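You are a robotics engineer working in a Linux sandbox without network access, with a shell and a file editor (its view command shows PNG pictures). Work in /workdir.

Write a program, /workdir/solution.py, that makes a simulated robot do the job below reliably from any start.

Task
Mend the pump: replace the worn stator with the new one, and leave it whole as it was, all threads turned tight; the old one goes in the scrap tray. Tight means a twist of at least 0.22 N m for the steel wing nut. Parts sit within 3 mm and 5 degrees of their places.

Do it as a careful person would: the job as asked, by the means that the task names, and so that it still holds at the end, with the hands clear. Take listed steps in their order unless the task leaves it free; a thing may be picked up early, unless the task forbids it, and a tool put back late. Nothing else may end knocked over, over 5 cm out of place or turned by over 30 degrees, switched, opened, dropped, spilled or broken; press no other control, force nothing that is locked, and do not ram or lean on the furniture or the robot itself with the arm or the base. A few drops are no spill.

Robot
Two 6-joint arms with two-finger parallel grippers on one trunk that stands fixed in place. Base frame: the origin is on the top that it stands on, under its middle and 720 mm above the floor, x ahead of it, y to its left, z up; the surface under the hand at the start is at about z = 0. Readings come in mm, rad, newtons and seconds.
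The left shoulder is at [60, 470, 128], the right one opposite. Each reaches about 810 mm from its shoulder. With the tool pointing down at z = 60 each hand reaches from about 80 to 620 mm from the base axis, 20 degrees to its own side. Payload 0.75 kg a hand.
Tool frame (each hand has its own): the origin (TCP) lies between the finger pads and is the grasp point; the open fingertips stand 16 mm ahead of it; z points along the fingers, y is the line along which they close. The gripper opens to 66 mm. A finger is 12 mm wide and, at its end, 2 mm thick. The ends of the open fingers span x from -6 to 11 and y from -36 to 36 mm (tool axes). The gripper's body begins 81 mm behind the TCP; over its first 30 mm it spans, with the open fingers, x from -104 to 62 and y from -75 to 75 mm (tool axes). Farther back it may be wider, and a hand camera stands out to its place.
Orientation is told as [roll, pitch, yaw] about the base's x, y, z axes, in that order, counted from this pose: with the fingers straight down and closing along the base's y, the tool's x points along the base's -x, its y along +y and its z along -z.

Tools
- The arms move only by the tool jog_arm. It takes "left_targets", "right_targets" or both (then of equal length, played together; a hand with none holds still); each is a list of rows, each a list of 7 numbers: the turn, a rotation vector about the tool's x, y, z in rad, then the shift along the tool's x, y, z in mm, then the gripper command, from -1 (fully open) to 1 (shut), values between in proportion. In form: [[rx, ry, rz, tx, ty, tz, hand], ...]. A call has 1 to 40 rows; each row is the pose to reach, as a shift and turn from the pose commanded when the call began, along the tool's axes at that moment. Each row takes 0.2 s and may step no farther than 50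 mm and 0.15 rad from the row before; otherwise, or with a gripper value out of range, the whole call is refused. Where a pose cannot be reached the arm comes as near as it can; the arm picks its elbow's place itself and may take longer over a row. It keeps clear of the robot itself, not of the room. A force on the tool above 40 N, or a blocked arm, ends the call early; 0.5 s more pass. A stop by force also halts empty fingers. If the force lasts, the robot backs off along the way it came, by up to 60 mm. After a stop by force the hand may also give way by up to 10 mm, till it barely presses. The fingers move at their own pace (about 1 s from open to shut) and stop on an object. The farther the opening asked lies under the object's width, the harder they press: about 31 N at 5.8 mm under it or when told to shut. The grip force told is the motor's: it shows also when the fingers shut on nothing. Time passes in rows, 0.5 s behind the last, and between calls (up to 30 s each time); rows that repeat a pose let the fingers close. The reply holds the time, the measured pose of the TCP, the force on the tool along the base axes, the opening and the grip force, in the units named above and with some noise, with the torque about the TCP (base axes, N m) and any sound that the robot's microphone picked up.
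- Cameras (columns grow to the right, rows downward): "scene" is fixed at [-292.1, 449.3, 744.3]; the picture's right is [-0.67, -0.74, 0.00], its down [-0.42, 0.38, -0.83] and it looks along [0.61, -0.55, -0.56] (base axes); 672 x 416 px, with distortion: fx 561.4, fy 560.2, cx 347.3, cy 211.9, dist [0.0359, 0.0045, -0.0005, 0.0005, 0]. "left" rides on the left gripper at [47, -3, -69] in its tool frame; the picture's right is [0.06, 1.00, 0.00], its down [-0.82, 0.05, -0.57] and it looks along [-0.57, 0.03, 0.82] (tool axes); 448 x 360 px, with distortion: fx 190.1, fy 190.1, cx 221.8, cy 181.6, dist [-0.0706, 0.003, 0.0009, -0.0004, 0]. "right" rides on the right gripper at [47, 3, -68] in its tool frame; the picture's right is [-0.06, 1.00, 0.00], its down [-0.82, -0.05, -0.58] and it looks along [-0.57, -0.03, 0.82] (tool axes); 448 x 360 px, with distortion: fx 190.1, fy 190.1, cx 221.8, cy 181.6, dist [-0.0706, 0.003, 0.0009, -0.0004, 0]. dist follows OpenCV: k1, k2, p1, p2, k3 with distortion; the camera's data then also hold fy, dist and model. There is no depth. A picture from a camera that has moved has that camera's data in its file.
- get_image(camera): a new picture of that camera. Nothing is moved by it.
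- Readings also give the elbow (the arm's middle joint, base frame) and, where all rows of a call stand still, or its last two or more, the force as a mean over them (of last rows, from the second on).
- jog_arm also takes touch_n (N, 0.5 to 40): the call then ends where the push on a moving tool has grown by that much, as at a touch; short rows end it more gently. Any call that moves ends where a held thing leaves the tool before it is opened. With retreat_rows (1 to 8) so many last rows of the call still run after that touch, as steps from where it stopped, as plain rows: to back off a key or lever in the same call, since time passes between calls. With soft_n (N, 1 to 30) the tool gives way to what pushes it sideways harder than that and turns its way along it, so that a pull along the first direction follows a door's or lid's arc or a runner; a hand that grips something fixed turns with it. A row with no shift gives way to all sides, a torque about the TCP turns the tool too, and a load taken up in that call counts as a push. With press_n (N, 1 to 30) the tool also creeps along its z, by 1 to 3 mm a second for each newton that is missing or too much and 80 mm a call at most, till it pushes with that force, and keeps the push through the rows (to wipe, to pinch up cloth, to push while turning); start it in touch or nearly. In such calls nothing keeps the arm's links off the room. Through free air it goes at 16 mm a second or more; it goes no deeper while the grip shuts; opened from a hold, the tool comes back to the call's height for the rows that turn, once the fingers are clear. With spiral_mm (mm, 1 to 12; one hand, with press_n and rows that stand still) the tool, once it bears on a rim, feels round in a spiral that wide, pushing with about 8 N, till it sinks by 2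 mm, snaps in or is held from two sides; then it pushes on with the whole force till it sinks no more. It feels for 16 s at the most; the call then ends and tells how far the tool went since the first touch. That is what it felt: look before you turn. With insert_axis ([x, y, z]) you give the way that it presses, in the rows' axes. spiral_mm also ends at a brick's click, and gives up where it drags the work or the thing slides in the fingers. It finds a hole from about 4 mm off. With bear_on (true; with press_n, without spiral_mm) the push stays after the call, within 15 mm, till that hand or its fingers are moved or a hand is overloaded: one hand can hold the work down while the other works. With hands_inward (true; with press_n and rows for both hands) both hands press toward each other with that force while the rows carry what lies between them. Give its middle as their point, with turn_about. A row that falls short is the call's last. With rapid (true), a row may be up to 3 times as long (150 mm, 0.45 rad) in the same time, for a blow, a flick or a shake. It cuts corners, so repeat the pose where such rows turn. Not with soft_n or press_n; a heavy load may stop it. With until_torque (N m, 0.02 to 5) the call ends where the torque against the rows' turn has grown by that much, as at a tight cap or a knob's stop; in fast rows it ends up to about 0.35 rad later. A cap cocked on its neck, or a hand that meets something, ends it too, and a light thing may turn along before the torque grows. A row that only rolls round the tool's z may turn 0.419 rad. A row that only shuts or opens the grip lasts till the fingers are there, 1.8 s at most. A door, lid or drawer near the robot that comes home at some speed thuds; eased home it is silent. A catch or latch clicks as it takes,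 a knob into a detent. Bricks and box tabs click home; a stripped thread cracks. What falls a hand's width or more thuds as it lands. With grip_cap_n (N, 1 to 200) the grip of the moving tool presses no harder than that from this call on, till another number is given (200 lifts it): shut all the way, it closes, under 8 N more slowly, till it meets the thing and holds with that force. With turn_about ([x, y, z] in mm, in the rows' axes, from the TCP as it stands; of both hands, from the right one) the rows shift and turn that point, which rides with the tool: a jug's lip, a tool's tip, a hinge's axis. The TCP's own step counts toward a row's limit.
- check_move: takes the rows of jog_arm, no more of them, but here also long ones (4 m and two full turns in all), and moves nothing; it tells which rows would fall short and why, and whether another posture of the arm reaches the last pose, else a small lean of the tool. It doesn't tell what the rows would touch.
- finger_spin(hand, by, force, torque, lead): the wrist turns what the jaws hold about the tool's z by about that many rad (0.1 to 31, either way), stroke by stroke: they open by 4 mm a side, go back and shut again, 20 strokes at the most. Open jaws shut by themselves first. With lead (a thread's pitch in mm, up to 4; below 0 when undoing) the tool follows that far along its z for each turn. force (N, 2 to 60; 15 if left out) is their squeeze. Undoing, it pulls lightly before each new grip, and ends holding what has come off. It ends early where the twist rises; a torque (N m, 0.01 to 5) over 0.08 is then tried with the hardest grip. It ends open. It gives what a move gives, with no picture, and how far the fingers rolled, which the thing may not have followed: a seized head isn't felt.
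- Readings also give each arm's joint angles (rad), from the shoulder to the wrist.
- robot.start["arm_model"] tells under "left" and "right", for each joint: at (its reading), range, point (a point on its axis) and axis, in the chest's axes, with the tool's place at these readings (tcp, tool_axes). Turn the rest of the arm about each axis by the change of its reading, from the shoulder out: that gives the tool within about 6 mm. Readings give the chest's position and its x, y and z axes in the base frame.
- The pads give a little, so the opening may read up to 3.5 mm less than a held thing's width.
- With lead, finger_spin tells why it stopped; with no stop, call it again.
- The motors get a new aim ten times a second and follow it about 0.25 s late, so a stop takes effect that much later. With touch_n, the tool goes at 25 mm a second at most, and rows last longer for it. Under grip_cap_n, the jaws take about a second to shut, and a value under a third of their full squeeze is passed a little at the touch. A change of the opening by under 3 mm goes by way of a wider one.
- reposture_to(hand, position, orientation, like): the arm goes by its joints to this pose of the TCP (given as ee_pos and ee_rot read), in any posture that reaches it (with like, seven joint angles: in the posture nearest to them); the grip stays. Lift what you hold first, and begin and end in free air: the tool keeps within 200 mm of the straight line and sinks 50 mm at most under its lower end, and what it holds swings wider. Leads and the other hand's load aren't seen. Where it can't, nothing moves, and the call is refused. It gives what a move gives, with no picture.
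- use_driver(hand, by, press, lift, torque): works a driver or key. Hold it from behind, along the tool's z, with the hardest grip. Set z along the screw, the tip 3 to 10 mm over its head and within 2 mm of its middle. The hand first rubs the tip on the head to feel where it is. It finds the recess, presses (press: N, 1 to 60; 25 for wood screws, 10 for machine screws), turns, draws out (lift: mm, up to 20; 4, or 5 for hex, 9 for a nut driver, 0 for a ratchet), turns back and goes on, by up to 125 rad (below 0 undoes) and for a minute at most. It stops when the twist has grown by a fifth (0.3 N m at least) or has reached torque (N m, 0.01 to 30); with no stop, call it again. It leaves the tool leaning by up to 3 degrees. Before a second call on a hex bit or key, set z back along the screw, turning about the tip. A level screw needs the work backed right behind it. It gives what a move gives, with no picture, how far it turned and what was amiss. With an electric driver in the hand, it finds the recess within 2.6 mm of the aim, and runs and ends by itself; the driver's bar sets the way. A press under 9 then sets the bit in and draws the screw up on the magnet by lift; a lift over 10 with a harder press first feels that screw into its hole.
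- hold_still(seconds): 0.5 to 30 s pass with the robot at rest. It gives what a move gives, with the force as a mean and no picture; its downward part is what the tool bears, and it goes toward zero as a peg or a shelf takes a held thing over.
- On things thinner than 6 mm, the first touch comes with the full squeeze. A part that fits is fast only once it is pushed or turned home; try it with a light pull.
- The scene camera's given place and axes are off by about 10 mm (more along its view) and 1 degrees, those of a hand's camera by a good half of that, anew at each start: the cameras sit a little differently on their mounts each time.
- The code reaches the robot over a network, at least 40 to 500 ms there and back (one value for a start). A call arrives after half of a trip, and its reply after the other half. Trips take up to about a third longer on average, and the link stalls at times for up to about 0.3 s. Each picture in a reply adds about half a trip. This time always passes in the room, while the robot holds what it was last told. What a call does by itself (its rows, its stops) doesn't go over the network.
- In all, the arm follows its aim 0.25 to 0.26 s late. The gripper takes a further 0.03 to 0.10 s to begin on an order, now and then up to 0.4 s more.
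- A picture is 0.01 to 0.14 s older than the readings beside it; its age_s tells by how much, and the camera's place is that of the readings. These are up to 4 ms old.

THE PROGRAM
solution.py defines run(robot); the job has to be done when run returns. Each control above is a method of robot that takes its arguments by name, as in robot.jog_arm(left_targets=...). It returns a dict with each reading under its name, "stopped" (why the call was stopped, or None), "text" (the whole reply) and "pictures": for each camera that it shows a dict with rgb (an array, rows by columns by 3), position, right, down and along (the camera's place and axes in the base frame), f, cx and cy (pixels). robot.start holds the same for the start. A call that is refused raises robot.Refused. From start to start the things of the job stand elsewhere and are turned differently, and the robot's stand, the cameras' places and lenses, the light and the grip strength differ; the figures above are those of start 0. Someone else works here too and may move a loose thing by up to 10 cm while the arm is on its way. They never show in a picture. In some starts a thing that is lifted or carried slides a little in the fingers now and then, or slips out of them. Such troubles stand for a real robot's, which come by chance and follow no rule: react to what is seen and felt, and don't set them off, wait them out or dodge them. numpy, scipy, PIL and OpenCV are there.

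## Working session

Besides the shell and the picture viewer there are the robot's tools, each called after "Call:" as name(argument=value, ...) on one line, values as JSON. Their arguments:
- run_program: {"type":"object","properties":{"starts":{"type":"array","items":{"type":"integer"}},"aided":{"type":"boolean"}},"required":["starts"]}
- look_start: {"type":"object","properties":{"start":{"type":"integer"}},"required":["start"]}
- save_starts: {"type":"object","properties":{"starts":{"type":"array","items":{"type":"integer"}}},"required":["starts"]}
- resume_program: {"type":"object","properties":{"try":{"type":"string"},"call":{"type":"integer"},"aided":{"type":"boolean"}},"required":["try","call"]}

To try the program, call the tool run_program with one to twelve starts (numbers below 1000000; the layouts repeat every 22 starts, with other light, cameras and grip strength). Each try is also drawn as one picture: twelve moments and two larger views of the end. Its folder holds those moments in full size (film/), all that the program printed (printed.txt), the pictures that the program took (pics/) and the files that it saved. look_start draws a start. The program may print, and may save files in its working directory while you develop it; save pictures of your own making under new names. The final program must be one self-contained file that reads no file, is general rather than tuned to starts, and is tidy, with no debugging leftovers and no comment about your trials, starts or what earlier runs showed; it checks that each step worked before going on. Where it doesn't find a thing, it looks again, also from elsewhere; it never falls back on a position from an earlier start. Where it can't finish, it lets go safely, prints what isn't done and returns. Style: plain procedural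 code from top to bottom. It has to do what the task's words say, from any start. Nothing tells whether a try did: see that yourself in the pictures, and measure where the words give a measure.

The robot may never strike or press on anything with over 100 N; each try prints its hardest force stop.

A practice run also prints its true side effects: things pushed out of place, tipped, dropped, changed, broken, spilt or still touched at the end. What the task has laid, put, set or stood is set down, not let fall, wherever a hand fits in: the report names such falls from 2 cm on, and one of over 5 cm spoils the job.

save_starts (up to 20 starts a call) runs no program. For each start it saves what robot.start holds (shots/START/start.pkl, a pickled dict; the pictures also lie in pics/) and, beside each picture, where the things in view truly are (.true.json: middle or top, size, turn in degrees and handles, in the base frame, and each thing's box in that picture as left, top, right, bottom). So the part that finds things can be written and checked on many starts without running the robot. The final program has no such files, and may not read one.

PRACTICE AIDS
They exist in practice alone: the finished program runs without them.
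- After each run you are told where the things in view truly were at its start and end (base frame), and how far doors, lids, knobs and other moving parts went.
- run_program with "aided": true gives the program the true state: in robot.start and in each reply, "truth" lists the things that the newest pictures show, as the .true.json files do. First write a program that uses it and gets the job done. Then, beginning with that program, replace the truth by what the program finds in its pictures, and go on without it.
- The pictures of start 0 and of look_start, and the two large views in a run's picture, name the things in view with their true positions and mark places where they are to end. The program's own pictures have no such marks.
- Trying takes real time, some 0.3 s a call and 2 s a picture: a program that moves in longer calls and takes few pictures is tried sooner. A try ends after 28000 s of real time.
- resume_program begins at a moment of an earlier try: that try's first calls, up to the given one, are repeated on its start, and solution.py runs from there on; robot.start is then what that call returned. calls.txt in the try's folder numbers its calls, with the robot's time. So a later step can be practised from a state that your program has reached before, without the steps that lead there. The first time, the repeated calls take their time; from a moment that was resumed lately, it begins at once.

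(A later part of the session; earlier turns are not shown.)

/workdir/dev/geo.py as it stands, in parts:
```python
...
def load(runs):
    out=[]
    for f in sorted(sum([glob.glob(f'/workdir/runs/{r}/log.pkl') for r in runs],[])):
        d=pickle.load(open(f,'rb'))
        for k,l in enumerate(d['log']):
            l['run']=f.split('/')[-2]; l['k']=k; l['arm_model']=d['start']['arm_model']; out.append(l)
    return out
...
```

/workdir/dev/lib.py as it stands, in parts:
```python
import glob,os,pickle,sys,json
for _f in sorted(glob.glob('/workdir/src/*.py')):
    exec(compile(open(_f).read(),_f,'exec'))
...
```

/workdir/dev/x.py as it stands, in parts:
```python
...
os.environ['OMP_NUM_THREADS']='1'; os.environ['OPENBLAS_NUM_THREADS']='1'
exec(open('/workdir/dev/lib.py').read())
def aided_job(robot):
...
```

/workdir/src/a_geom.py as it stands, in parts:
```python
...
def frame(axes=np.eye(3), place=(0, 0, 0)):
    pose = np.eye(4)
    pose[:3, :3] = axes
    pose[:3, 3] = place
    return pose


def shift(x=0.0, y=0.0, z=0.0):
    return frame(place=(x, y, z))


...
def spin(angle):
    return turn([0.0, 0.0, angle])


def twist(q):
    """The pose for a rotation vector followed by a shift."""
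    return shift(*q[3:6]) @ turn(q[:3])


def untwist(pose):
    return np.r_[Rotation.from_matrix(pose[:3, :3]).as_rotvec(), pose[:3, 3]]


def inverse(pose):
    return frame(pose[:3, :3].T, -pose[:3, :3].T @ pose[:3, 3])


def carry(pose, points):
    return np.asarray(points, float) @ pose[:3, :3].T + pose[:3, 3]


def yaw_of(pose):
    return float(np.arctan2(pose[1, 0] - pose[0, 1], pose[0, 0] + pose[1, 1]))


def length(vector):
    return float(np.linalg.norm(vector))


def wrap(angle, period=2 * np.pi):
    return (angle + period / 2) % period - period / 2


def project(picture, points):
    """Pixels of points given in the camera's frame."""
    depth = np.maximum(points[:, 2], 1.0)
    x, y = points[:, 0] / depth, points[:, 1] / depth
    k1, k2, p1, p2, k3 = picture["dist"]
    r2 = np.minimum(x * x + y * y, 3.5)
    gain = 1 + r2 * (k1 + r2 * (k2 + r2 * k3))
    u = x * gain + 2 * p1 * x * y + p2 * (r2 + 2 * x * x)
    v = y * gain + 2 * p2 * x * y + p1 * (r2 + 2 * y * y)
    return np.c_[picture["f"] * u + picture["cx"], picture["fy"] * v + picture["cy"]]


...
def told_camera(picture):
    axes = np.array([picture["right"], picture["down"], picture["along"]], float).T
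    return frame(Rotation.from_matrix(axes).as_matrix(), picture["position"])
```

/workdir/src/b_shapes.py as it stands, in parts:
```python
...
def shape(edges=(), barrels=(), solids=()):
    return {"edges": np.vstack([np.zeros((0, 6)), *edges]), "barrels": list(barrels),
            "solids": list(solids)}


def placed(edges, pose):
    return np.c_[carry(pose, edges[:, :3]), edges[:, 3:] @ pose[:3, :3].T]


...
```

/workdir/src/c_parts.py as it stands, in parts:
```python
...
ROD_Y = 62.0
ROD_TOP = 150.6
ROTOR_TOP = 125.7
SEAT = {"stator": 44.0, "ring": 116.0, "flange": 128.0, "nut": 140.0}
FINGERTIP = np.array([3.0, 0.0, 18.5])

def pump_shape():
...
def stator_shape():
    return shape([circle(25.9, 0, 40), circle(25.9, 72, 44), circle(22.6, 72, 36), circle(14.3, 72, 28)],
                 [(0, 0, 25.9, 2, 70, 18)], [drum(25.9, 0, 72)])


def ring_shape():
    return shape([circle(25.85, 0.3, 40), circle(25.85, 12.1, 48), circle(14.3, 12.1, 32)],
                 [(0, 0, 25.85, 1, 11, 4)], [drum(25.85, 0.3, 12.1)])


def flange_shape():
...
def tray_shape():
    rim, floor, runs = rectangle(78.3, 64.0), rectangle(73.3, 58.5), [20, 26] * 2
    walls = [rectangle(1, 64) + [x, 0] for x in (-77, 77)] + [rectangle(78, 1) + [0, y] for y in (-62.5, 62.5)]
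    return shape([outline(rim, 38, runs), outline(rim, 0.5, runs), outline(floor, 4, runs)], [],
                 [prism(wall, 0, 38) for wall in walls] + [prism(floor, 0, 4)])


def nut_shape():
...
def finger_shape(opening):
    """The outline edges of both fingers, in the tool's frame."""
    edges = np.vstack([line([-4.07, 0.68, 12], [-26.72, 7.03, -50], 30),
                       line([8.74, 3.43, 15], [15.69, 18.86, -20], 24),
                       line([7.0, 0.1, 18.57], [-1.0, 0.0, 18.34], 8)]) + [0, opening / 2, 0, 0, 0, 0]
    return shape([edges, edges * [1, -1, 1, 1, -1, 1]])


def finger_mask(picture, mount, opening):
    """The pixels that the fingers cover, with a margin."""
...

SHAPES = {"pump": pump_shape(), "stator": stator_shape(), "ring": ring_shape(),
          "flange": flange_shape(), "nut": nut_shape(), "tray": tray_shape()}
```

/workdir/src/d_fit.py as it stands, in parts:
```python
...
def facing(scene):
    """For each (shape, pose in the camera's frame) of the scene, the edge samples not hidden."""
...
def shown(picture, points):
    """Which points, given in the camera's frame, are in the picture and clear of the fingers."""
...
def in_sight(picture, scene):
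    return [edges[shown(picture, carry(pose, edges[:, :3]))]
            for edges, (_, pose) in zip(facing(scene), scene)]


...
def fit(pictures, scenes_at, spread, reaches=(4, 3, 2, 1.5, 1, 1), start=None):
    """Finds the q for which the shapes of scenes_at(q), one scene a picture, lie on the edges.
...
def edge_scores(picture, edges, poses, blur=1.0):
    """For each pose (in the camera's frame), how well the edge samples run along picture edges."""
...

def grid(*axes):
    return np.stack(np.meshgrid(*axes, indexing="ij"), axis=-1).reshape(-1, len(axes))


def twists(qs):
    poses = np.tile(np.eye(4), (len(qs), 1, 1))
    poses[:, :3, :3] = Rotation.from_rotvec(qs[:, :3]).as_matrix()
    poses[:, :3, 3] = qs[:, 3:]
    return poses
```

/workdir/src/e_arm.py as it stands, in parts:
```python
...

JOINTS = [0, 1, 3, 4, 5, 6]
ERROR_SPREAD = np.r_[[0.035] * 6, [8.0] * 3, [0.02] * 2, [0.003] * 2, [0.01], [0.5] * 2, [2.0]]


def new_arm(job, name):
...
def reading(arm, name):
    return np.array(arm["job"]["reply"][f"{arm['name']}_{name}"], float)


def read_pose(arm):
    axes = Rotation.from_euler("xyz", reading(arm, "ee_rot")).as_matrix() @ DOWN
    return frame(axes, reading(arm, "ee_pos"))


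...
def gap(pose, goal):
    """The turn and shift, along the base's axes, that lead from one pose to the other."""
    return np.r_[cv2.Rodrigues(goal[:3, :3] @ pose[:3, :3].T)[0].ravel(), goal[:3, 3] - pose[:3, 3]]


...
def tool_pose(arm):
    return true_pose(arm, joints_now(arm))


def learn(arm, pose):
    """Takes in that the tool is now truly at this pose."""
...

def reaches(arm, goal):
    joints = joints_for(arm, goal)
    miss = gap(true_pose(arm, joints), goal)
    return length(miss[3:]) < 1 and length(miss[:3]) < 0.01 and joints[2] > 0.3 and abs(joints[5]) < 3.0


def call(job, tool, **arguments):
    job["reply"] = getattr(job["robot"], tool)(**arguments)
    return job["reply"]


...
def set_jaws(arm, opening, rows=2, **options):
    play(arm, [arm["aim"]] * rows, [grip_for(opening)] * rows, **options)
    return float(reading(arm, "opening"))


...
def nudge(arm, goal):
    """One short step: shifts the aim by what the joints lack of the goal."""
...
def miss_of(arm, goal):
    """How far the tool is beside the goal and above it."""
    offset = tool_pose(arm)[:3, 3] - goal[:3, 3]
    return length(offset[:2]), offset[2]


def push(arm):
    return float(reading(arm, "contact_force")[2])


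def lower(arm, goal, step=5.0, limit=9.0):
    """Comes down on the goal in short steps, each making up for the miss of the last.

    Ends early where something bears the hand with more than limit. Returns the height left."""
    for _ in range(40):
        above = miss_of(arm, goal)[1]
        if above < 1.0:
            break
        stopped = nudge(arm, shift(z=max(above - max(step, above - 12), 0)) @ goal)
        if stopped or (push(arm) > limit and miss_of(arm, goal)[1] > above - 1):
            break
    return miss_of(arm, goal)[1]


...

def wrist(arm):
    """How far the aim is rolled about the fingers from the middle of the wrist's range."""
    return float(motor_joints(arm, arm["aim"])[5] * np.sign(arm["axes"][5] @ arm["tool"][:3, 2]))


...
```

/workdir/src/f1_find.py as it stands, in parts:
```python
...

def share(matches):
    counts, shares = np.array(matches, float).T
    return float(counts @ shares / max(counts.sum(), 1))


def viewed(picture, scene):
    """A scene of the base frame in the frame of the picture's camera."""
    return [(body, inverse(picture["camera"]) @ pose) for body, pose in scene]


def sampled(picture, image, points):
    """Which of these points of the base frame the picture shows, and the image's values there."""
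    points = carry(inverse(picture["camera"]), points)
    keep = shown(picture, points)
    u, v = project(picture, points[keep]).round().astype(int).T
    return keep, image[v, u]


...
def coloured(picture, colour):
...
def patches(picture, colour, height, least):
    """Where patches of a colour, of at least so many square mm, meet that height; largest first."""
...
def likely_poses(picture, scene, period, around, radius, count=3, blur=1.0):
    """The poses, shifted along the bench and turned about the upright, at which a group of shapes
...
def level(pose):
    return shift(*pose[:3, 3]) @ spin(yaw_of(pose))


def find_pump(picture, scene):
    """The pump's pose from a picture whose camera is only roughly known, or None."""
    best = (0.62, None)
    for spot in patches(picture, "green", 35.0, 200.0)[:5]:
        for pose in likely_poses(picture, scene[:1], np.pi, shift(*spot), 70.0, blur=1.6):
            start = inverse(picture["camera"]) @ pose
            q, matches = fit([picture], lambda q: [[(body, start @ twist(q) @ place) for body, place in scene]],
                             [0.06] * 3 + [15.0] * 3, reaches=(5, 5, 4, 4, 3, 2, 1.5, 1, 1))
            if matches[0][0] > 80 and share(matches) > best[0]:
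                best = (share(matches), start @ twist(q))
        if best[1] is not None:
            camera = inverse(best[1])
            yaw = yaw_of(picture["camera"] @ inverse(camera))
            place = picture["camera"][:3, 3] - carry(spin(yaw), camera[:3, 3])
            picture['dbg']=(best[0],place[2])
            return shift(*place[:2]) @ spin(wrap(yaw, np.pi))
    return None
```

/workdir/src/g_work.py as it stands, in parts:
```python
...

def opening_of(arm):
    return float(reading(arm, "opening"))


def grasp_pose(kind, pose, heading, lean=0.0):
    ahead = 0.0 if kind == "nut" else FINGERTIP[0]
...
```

```bash
cd /workdir
python3 - <<'E'
s=open('/workdir/src/c_parts.py').read()
a=s.index('SHAPES = ')
s=s[:a]+'''def hand_points(opening):
    """Points on the surfaces of the gripper that could meet something, in the tool's frame."""
    levels = [(18.5, -2, 8, 2), (0, -8, 12, 10), (-20, -16, 17, 19), (-40, -23, 27, 28), (-60, -30, 29, 34)]
    fingers = [[x, side * (opening / 2 + y), z] for z, back, front, thick in levels for side in (-1, 1)
               for x in np.linspace(back, front, 3) for y in (0, thick / 2, thick)]
    return np.vstack([fingers, grid([45, 58, 70], [-22, -7, 7, 22], [-56]),
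                      grid(np.linspace(-104, 70, 11), np.linspace(-75, 75, 9), [-81])])


SHAPES = {"pump": pump_shape(), "stator": stator_shape(), "ring": ring_shape(),
          "flange": flange_shape(), "nut": nut_shape(), "tray": tray_shape()}

# The turn after which a thing looks the same (0: round), and its height.
PERIOD = {"stator": 0.0, "ring": 0.0, "flange": np.pi, "nut": np.pi, "tray": np.pi}
HEIGHT = {"stator": 72.0, "ring": 12.0, "flange": 51.0, "nut": 23.0, "tray": 40.0}

# The room that things take up, as rounded blocks: y of the middle, half sizes, rounding, top.
BULK = {"pump": [(0, 60, 95, 0, 9), (0, 0, 20, 38, 44), (0, 0, 62, 16, 44), (0, 72, 0, 14, 40),
                 (0, 0, 0, 14, ROTOR_TOP), (-ROD_Y, 0, 0, 4, ROD_TOP), (ROD_Y, 0, 0, 4, ROD_TOP)],
        "stator": [(0, 0, 0, 26, 72)], "ring": [(0, 0, 0, 26, 12)], "nut": [(0, 0, 12, 8, 23)],
        "flange": [(0, 0, 62, 14, 12), (0, 0, 14, 26, 12), (0, 0, 0, 16, 51)],
        "tray": [(0, 76, 61, 4, 40)], "trunk": [(0, 0, 0, 62, 40), (0, 0, 0, 45, 110), (0, 0, 0, 28, 600)]}
'''
s=s.replace('''FINGERTIP =''','''ENTRY = {"stator": ROTOR_TOP, "ring": ROTOR_TOP, "flange": ROD_TOP, "nut": ROD_TOP}
FINGERTIP =''')
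open('/workdir/src/c_parts.py','w').write(s)

s=open('/workdir/src/d_fit.py').read()
a=s.index('def grid')
tail=s[a:]; s=s[:a].rstrip()+'\n'
open('/workdir/src/d_fit.py','w').write(s)
s=open('/workdir/src/a_geom.py').read()
s=s.replace('def project(',tail.rstrip()+'\n\n\ndef project(')
open('/workdir/src/a_geom.py','w').write(s)

s=open('/workdir/src/f1_find.py').read()
a=s.index('def find_pump')
s=s[:a]+'''def find_pump(picture, scene):
    """The camera's pose in the pump's frame, from a picture whose camera is roughly known, or None."""
    best = (0.62, None)
    for spot in patches(picture, "green", 35.0, 200.0)[:6]:
        for pose in likely_poses(picture, scene[:1], np.pi, shift(*spot), 70.0, blur=1.6):
            start = inverse(picture["camera"]) @ shift(*pose[:3, 3]) @ spin(wrap(yaw_of(pose), np.pi))
            q, matches = fit([picture], lambda q: [[(body, start @ twist(q) @ place) for body, place in scene]],
                             [0.06] * 3 + [15.0] * 3, reaches=(5, 5, 4, 4, 3, 2, 1.5, 1, 1))
            if matches[0][0] > 80 and share(matches) > best[0]:
                best = (share(matches), inverse(start @ twist(q)))
        if best[1] is not None:
            break
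    return best[1]


def match_part(picture, part, pose, screens, spread=(0.01, 0.01, 0.1, 4.0, 4.0, 0.7)):
    """Fits a part that lies near this pose. Returns how well it matched, and its pose."""
    body, start = SHAPES[part["kind"]], inverse(picture["camera"]) @ pose
    q, matches = fit([picture], lambda q: [[(body, start @ twist(q))] + screens], spread)
    count, match = matches[0]
    pose = pose @ twist(q)
    if count < 0.45 * len(facing([(body, start)])[0]):
        return 0.0, pose
    if part["colour"]:
        middle = pose @ shift(z=HEIGHT[part["kind"]] / 2)
        inside = carry(middle, 0.92 * (body["edges"][:, :3] - [0, 0, HEIGHT[part["kind"]] / 2]))
        near = cv2.dilate(coloured(picture, part["colour"]).astype(np.uint8), np.ones((5, 5)))
        trace('      colour', sampled(picture, near, inside)[1].mean())  #dev
        if sampled(picture, near, inside)[1].sum() < 0.2 * count:
            return 0.0, pose
    return match, pose
'''
open('/workdir/src/f1_find.py','w').write(s)

s=open('/workdir/src/e_arm.py').read()
s=s.replace("ERROR_SPREAD = np.r_[[0.035] * 6, [8.0] * 3,","ERROR_SPREAD = np.r_[[0.035] * 6, [12.0, 12.0, 8.0],")
a=s.index('def reaches'); b=s.index('def call')
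s=s[:a]+'''def shoulder(arm):
    return arm["points"][1] + arm["errors"][6:9]


def slack(arm, pose):
    """How much farther the arm could stretch than it must for this pose."""
    return STRETCH - length(carry(pose, [0, 0, -HAND_LENGTH]) - shoulder(arm))


def bearing(arm, place):
    """The heading from the shoulder to a place; the hand has it with the wrist at its middle."""
    return float(np.arctan2(*(np.array(place)[:2] - shoulder(arm)[:2])[::-1]))


def heading_of(pose):
    return float(np.arctan2(-pose[0, 1], pose[1, 1]))


def wrist_for(arm, pose):
    return wrap(bearing(arm, pose[:3, 3]) - heading_of(pose))


'''+s[b:]
s=s.replace('JOINTS = [0, 1, 3, 4, 5, 6]\n','JOINTS = [0, 1, 3, 4, 5, 6]\nSTRETCH = 597.0         # from shoulder to wrist, with the elbow still a little bent\nHAND_LENGTH = 200.0     # from wrist to TCP\n')
a=s.index('def lower'); b=s.index('def wrist(')
s=s[:a]+'''def lower(arm, goal, limit=6.0, beyond=-1.0):
    """Comes down on the goal in ever shorter steps, each making up for the miss of the last.

    Ends that far beyond the goal, or where something bears the hand with more than limit.
    Returns the height left above the goal."""
    forces = [push(arm)]
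    for _ in range(45):
        above = miss_of(arm, goal)[1]
        if above < -beyond:
            break
        step = np.clip(0.55 * above, 3.0 if beyond > 0 else 1.5, 12.0)
        nudge(arm, shift(z=above - step) @ goal)
        gone = above - miss_of(arm, goal)[1]
        borne = push(arm) - np.median(forces[:6])
        trace('      lower', miss_of(arm, goal), 'F', reading(arm, 'contact_force'), 'borne', borne)  #dev
        if arm["job"]["reply"]["stopped"] or borne > (limit if gone < 0.6 * step else limit + 5):
            break
        if gone > 0.6 * step:
            forces.append(push(arm))
    return miss_of(arm, goal)[1]


def rise(arm, height):
    """Goes straight up by about that much, or as far as the arm reaches."""
    goal = shift(z=height) @ tool_pose(arm)
    while slack(arm, goal) < -5 and goal[2, 3] > tool_pose(arm)[2, 3]:
        goal = shift(z=-3) @ goal
    for _ in range(12):
        below = -miss_of(arm, goal)[1]
        if below < 4 or nudge(arm, shift(z=min(20 - below, 2)) @ goal):
            break


'''+s[b:]
open('/workdir/src/e_arm.py','w').write(s)
E
cat > src/f2_see.py <<'E'
# ---------------------------------------------------------------- seeing with the hands' cameras

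def photograph(job, camera):
    picture = dict(job["robot"].get_image(camera=camera)["pictures"][camera])
    picture["camera"] = told_camera(picture)
    return picture


def hand_picture(arm):
    picture = photograph(arm["job"], arm["name"])
    picture["blind"] = finger_mask(picture, arm["mount"], opening_of(arm))
    picture["camera"] = tool_pose(arm) @ arm["mount"]
    return picture


def calibrate_mount(arm):
    """The hand camera's true place on the gripper, from the outline of the fingers, and its match."""
    pictures, fingers = [], []
    for opening in (40.0, 66.0):
        set_jaws(arm, opening, rows=4)
        pictures.append(photograph(arm["job"], arm["name"]))
        fingers.append(finger_shape(opening_of(arm)))
    told = inverse(pictures[-1]["camera"]) @ read_pose(arm)
    offsets = grid([0], [0], [0], np.arange(-16, 17, 1.5), np.arange(-16, 17, 1.5), np.arange(-26, 27, 2.0))
    scores = sum(edge_scores(p, f["edges"][::3], twists(offsets) @ told) for p, f in zip(pictures, fingers))
    found = []
    for k in np.argsort(-scores)[:3]:
        q, matches = fit(pictures, lambda q: [[(f, twist(q) @ told)] for f in fingers],
                         [0.01] * 3 + [10.0] * 3, start=offsets[k])
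        found.append((matches[0][1], inverse(twist(q) @ told)))
    return best_of(found)


def lying(job, *places):
    return [part for part in job["parts"].values() if part["where"] in places]


def pump_scene(job):
    """The pump and the parts on it, with their poses in the base frame."""
    return [(SHAPES["pump"], job["pump"])] + [(SHAPES[p["kind"]], p["pose"]) for p in lying(job, "pump")]


def screens(arm, picture, things):
    """These things and the held part as shapes that only hide, in the camera's frame."""
    hiding = viewed(picture, things)
    if arm["held"]:
        hiding.append((SHAPES[arm["held"]["kind"]], inverse(arm["mount"]) @ arm["hold"]))
    return [(shape(solids=body["solids"]), pose) for body, pose in hiding]


def sight_pump(arm, picture, wide):
    """How well the pump's edges match in a picture, and the camera's pose that follows from them."""
    scene, guess = pump_scene(arm["job"]), picture["camera"]
    hiding = screens(arm, picture, [(SHAPES[p["kind"]], p["pose"]) for p in lying(arm["job"], "bench")])
    seen = in_sight(picture, viewed(picture, scene) + hiding)
    edges = np.vstack([placed(e, pose) for e, (_, pose) in zip(seen, scene)])
    if len(seen[0]) < 70 or len(edges) < 130:
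        return None
    starts = [(0.0, inverse(guess))]
    if wide:
        pans = np.arange(-0.16, 0.161, 0.009)
        turns = twists(grid(pans, pans, [-0.07, 0, 0.07], [0], [0], [0]))
        for offset in np.vstack([np.zeros(3), 14 * np.eye(3), -14 * np.eye(3)]):
            poses = turns @ shift(*offset) @ inverse(guess)
            scores = edge_scores(picture, edges[::4], poses)
            starts.append((scores.max(), poses[scores.argmax()]))
    pivot = shift(*carry(inverse(guess) @ arm["job"]["pump"], [0, 0, 90]))
    found = []
    for _, start in sorted(starts, key=lambda entry: -entry[0]):
        def view(q):
            return pivot @ twist(q) @ inverse(pivot) @ start
        q, matches = fit([picture], lambda q: [[(body, view(q) @ pose) for body, pose in scene] + hiding],
                         [0.05] * 3 + [10.0] * 3 if wide else [0.01] * 3 + [2.0] * 3,
                         reaches=(5, 4, 3, 2, 1.5, 1, 1) if wide else (3, 2, 1.5, 1, 1))
        found.append((share(matches), inverse(view(q))))
        if share(matches) > 0.7:
            break
    return best_of(found)


def look(arm):
    """Takes a picture and, if it shows the pump, learns from it where the hand truly is."""
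    picture = hand_picture(arm)
    practised = len(arm["fixes"]) >= 5
    for wide in (False, True) if len(arm["fixes"]) >= 2 else (True,):
        found = sight_pump(arm, picture, wide)
        if found is None:
            trace('    look', arm['name'], 'too little of the pump')  #dev
            break
        match, camera = found
        surprise = gap(picture["camera"], camera)
        trace('    look', arm['name'], wide, match, np.degrees(surprise[:3]), surprise[3:])  #dev
        odd = practised and (length(surprise[:3]) > 0.03 or length(surprise[3:]) > 7)
        if match > (0.75 if odd else 0.62):
            learn(arm, camera @ inverse(arm["mount"]))
            picture["camera"] = camera
            break
    keep_picture(arm, picture)  #dev
    return picture


def others(job, part):
    """All that stands on the bench but this part, with the poses in the base frame."""
    return [(SHAPES["pump"], job["pump"])] + [
        (SHAPES[p["kind"]], p["pose"]) for p in lying(job, "pump", "bench", "tray") if p is not part]


def recognise(arm, picture, part, poses):
    """Takes the best of these poses for the part's, if the picture bears it out."""
    hiding = screens(arm, picture, others(arm["job"], part))
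    match, pose = best_of([(0.0, None)] + [match_part(picture, part, pose, hiding) for pose in poses])
    trace('    recognise', part['name'], len(poses), match, pose is not None and pose[:3, 3], pose is not None and np.degrees(yaw_of(pose)))  #dev
    if match > SURE:
        part["pose"] = level(pose)
    return match > SURE


def in_place(arm, picture, part):
    """Whether the picture shows the part at or close to its last place, which is then updated."""
    kind = part["kind"]
    return recognise(arm, picture, part, [part["pose"]]) or recognise(
        arm, picture, part, likely_poses(picture, [(SHAPES[kind], np.eye(4))], PERIOD[kind], part["pose"], 12.0))


def anywhere(arm, picture, part):
    """Searches a picture for a part on the bench: by its colour, or else round its last place."""
    kind = part["kind"]
    scene = [(SHAPES[kind], np.eye(4))]
    if part["colour"]:
        spots = patches(picture, part["colour"], HEIGHT[kind] / 2, 500.0)[:4]
        poses = [pose for spot in spots for pose in likely_poses(picture, scene, PERIOD[kind], shift(*spot), 40.0)]
    else:
        poses = likely_poses(picture, scene, PERIOD[kind], shift(*part["pose"][:2, 3]), 135.0, count=8)
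    twins = [p["pose"][:3, 3] for p in lying(arm["job"], "bench") if p is not part and p["kind"] == kind]
    poses = [pose for pose in poses if all(length(pose[:3, 3] - twin) > 15 for twin in twins)]
    if recognise(arm, picture, part, poses):
        part["where"] = "bench"
        return True
    return False


def sight_held(arm, picture):
    """Measures how the held part lies in the hand; tells whether the picture shows it there."""
    body, before = SHAPES[arm["held"]["kind"]], inverse(arm["mount"]) @ arm["hold"]
    starts = [before]
    for wide in (False, True):
        if wide:
            slides = np.arange(-12, 12.1, 1.0)
            poses = (inverse(arm["mount"]) @ twists(grid([0], np.arange(-0.4, 0.41, 0.08), [0], slides, [0], slides))
                     @ arm["hold"])
            scores = edge_scores(picture, in_sight(picture, [(body, before)])[0][::2], poses)
            starts = poses[np.argsort(-scores)[:12:3]]
        found = []
        for start in starts:
            q, matches = fit([picture], lambda q: [[(body, start @ twist(q))]], (0.03, 0.03, 0.3, 3.0, 3.0, 3.0))
            found.append((matches[0][1], arm["mount"] @ start @ twist(q)))
        match, hold = best_of(found)
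        trace('    held', arm['held']['name'], wide, match, hold[:3, 3], np.degrees(untwist(inverse(arm['hold']) @ hold)[:3]), 'at', (tool_pose(arm) @ hold)[:3, 3])  #dev
        if match > SURE:
            arm["hold"] = hold
            return True
    return False
E
python3 - <<'E'
s=open('/workdir/src/f1_find.py').read()
s=s.replace('''def share(matches):''','''SURE = 0.55     # the share of a part's edges that must be found in a picture


def best_of(entries):
    return max(entries, key=lambda entry: entry[0])


def share(matches):''')
open('/workdir/src/f1_find.py','w').write(s)
s=open('/workdir/src/e_arm.py').read()
s=s.replace('''def read_pose(arm):''','''def opening_of(arm):
    return float(reading(arm, "opening"))


def read_pose(arm):''')
open('/workdir/src/e_arm.py','w').write(s)
s=open('/workdir/dev/lib.py').read()
s=s.replace("for _f in sorted",'''def trace(*a):
    import numpy as np
    def g(v):
        if isinstance(v,(float,np.floating)): return f'{v:.2f}'
        if isinstance(v,(np.ndarray,tuple)): return '['+' '.join(f'{x:.1f}' for x in np.ravel(v))+']'
        return str(v)
    print(*[g(v) for v in a],flush=True)
def keep_picture(arm,picture): pass
for _f in sorted''',1)
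open('/workdir/dev/lib.py','w').write(s)
E
mv src/g_work.py dev/old_g_work.py
cat > /tmp/t2.py <<'E'
import os; os.environ['OPENBLAS_NUM_THREADS']='1'
exec(open('/workdir/dev/lib.py').read())
import time
PL=pickle.load(open('runs/017_start0/pl.pkl','rb'))+pickle.load(open('runs/018_start0/pl.pkl','rb'))
mk=lambda n,k,c,T,w='bench':dict(name=n,kind=k,colour=c,pose=T,where=w)
for k in (12,23,24,34,35,36,37,40,42,43,44,45,46):
    l=PL[k]; p=dict(l['pic']); print('---',k,l['tag'],p['camera'][:3,3])
    parts={'tray':mk('tray','tray','blue',shift(219,-249)@spin(np.radians(-120))),'new':mk('new','stator','yellow',shift(370,200)),'flange':mk('flange','flange',None,shift(136,8)@spin(np.radians(88))),
       'n1':mk('n1','nut',None,shift(149,100)),'n2':mk('n2','nut',None,shift(149,-100))}
    if k>22: parts['ring']=mk('ring','ring','red',shift(415,-90))
    job=dict(pump=l['pump'],parts=parts); arm=dict(job=job,held=None,mount=l['mount'])
    for q in parts.values():
        T=q['pose']
        if not shown(p,carry(inverse(p['camera']),T[None,:3,3]))[0]: continue
        q['pose']=shift(50,-60)@T; t=time.time()
        ok=anywhere(arm,p,q); print('   ',ok,q['pose'][:3,3]-T[:3,3],round(time.time()-t,1),'s'); q['pose']=T
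E
python3 /tmp/t2.py
```

```text
--- 12 before_ring [259.02 -55.94 263.6 ]
      colour 0.76
    recognise new 1 0.86 [370.6 200.5 -0.1] 0.00
    True [ 0.57  0.5  -0.12] 0.3 s
    recognise flange 8 0.89 [136.3 6.5 -0.0] 87.51
    True [ 0.32 -1.47 -0.03] 20.7 s
--- 23 parked_ring [ 411.4  -127.87  153.25]
      colour 0.68
    recognise new 1 0.80 [370.6 200.9 -0.2] 0.00
    True [ 0.57  0.94 -0.15] 0.2 s
      colour 0.92
      colour 1.00
    recognise ring 3 0.95 [414.9 -91.1 -0.2] 0.00
    True [-0.14 -1.13 -0.18] 0.4 s
--- 24 before_old [259.63 -57.62 263.46]
      colour 0.78
    recognise new 1 0.83 [370.5 200.7 -0.1] 0.00
    True [ 0.46  0.67 -0.15] 0.2 s
    recognise flange 8 0.91 [136.2 6.5 0.0] 87.48
    True [ 0.23 -1.47  0.03] 20.8 s
    recognise n1 8 0.00 False False
    False [ 50. -60.   0.] 6.5 s
      colour 1.00
      colour 1.00
    recognise ring 2 0.96 [415.1 -90.8 -0.0] -0.00
    True [ 0.1  -0.76 -0.02] 0.4 s
--- 34 tray [ 217.26 -260.29  263.53]
      colour 0.80
      colour 0.80
      colour 0.80
      colour 0.80
      colour 0.79
      colour 0.80
      colour 0.80
      colour 0.80
      colour 0.80
    recognise tray 9 0.86 [219.9 -248.5 0.1] 59.96
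    True [0.88 0.5  0.07] 8.7 s
      colour 0.76
    recognise new 1 0.73 [368.7 199.2 -0.2] -0.00
    True [-1.29 -0.83 -0.25] 0.2 s
    recognise n1 8 0.69 [149.4 97.5 0.0] 161.59
    True [ 0.43 -2.49  0.05] 2.9 s
      colour 1.00
      colour 1.00
      colour 1.00
    recognise ring 3 0.95 [414.3 -88.8 -0.0] 0.00
    True [-0.69  1.2  -0.04] 0.4 s
--- 35 tray [ 151.23 -205.49  311.37]
      colour 0.98
      colour 0.99
      colour 0.99
    recognise tray 3 0.84 [220.7 -248.9 -0.3] 59.67
    True [ 1.7   0.14 -0.33] 1.7 s
    recognise flange 8 0.90 [136.5 9.2 0.1] 87.78
    True [0.5  1.21 0.1 ] 11.6 s
    recognise n1 8 0.57 [224.6 -90.8 0.0] 46.94
    True [  75.56 -190.75    0.  ] 2.8 s
    recognise n2 8 0.69 [149.4 -99.4 -0.0] 150.58
    True [ 0.39  0.55 -0.  ] 5.0 s
      colour 1.00
    recognise ring 2 0.96 [414.3 -89.3 -0.1] 0.00
    True [-0.68  0.71 -0.09] 0.2 s
--- 36 tray [ 264.26 -227.2   322.08]
      colour 0.93
      colour 0.93
      colour 0.93
      colour 0.93
      colour 0.93
      colour 0.93
    recognise tray 6 0.92 [219.4 -249.3 -0.1] 59.77
    True [ 0.42 -0.31 -0.11] 3.2 s
    recognise flange 8 0.91 [135.9 9.1 0.0] 87.87
    True [-0.13  1.06  0.  ] 9.5 s
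    recognise n1 8 0.75 [149.1 97.2 0.0] 157.00
    True [ 0.1  -2.75  0.05] 2.4 s
    recognise n2 8 0.79 [149.5 -100.0 0.0] 155.49
    True [ 0.5  -0.04  0.02] 3.8 s
      colour 1.00
      colour 1.00
    recognise ring 2 0.95 [414.5 -88.8 -0.1] 0.00
    True [-0.5   1.17 -0.06] 0.3 s
--- 37 bare [259.67 -60.   263.9 ]
      colour 0.76
    recognise new 1 0.83 [370.6 200.8 -0.1] 0.00
    True [ 0.57  0.77 -0.12] 0.3 s
    recognise flange 8 0.89 [136.2 9.1 0.0] 87.70
    True [0.15 1.07 0.03] 20.9 s
    recognise n1 8 0.60 [248.3 -26.1 0.0] 24.06
    True [  99.3  -126.11    0.01] 5.5 s
      colour 1.00
      colour 1.00
    recognise ring 2 0.96 [414.6 -89.3 -0.0] -0.00
    True [-0.42  0.69 -0.02] 0.3 s
--- 40 bare [189.71 -18.23 250.32]
      colour 0.89
      colour 0.89
      colour 0.89
    recognise tray 3 0.78 [220.4 -250.2 -0.1] 59.59
    True [ 1.4  -1.25 -0.09] 2.0 s
    recognise n2 8 0.85 [149.4 -99.4 0.0] 157.14
    True [0.45 0.56 0.01] 5.9 s
      colour 1.00
    recognise ring 1 0.95 [414.6 -89.8 -0.0] 0.00
    True [-0.45  0.2  -0.04] 0.2 s
--- 42 bare [180.71 -84.3  253.68]
      colour 0.71
      colour 0.71
    recognise new 2 0.81 [370.9 201.4 -0.2] 0.00
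    True [ 0.91  1.43 -0.19] 0.4 s
    recognise flange 8 0.91 [136.3 9.2 0.1] 87.80
    True [0.26 1.19 0.07] 29.8 s
    recognise n1 8 0.83 [148.7 98.9 0.0] 158.07
    True [-0.28 -1.14  0.01] 6.5 s
    recognise n2 8 0.80 [149.7 -99.5 0.0] 157.39
    True [0.69 0.51 0.03] 8.0 s
--- 43 new [287.01 263.41 285.33]
      colour 0.74
    recognise new 1 0.82 [371.5 197.8 0.1] -0.00
    True [ 1.48 -2.23  0.07] 0.3 s
    recognise flange 8 0.79 [135.7 3.6 0.3] 87.51
    True [-0.25 -4.39  0.27] 8.6 s
    recognise n1 8 0.78 [148.2 94.0 -0.0] 158.09
    True [-0.83 -6.02 -0.  ] 3.5 s
    recognise n2 8 0.51 [149.2 -104.4 0.0] -2.21
    False [ 50. -60.   0.] 2.0 s
--- 44 new [327.07 260.87 240.13]
      colour 0.70
    recognise new 1 0.83 [371.4 198.9 0.4] -0.00
    True [ 1.43 -1.15  0.4 ] 0.3 s
    recognise flange 8 0.00 False False
    False [ 50. -60.   0.] 8.6 s
    recognise n1 8 0.53 [149.6 94.7 0.0] 162.50
    False [ 50. -60.   0.] 4.1 s
      colour 1.00
    recognise ring 1 0.85 [417.7 -96.6 0.1] -0.00
    True [ 2.73 -6.64  0.08] 0.1 s
--- 45 new [316.35 221.47 197.81]
      colour 0.60
    recognise new 1 0.89 [370.0 200.5 -0.0] -0.00
    True [-0.01  0.53 -0.03] 0.3 s
--- 46 new [346.39 240.25 180.38]
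      colour 0.52
    recognise new 1 0.88 [370.0 200.4 0.2] -0.00
    True [0.   0.4  0.15] 0.3 s
      colour 1.00
    recognise ring 1 0.86 [415.8 -92.6 -0.0] 0.00
    True [ 0.79 -2.61 -0.02] 0.2 s
```

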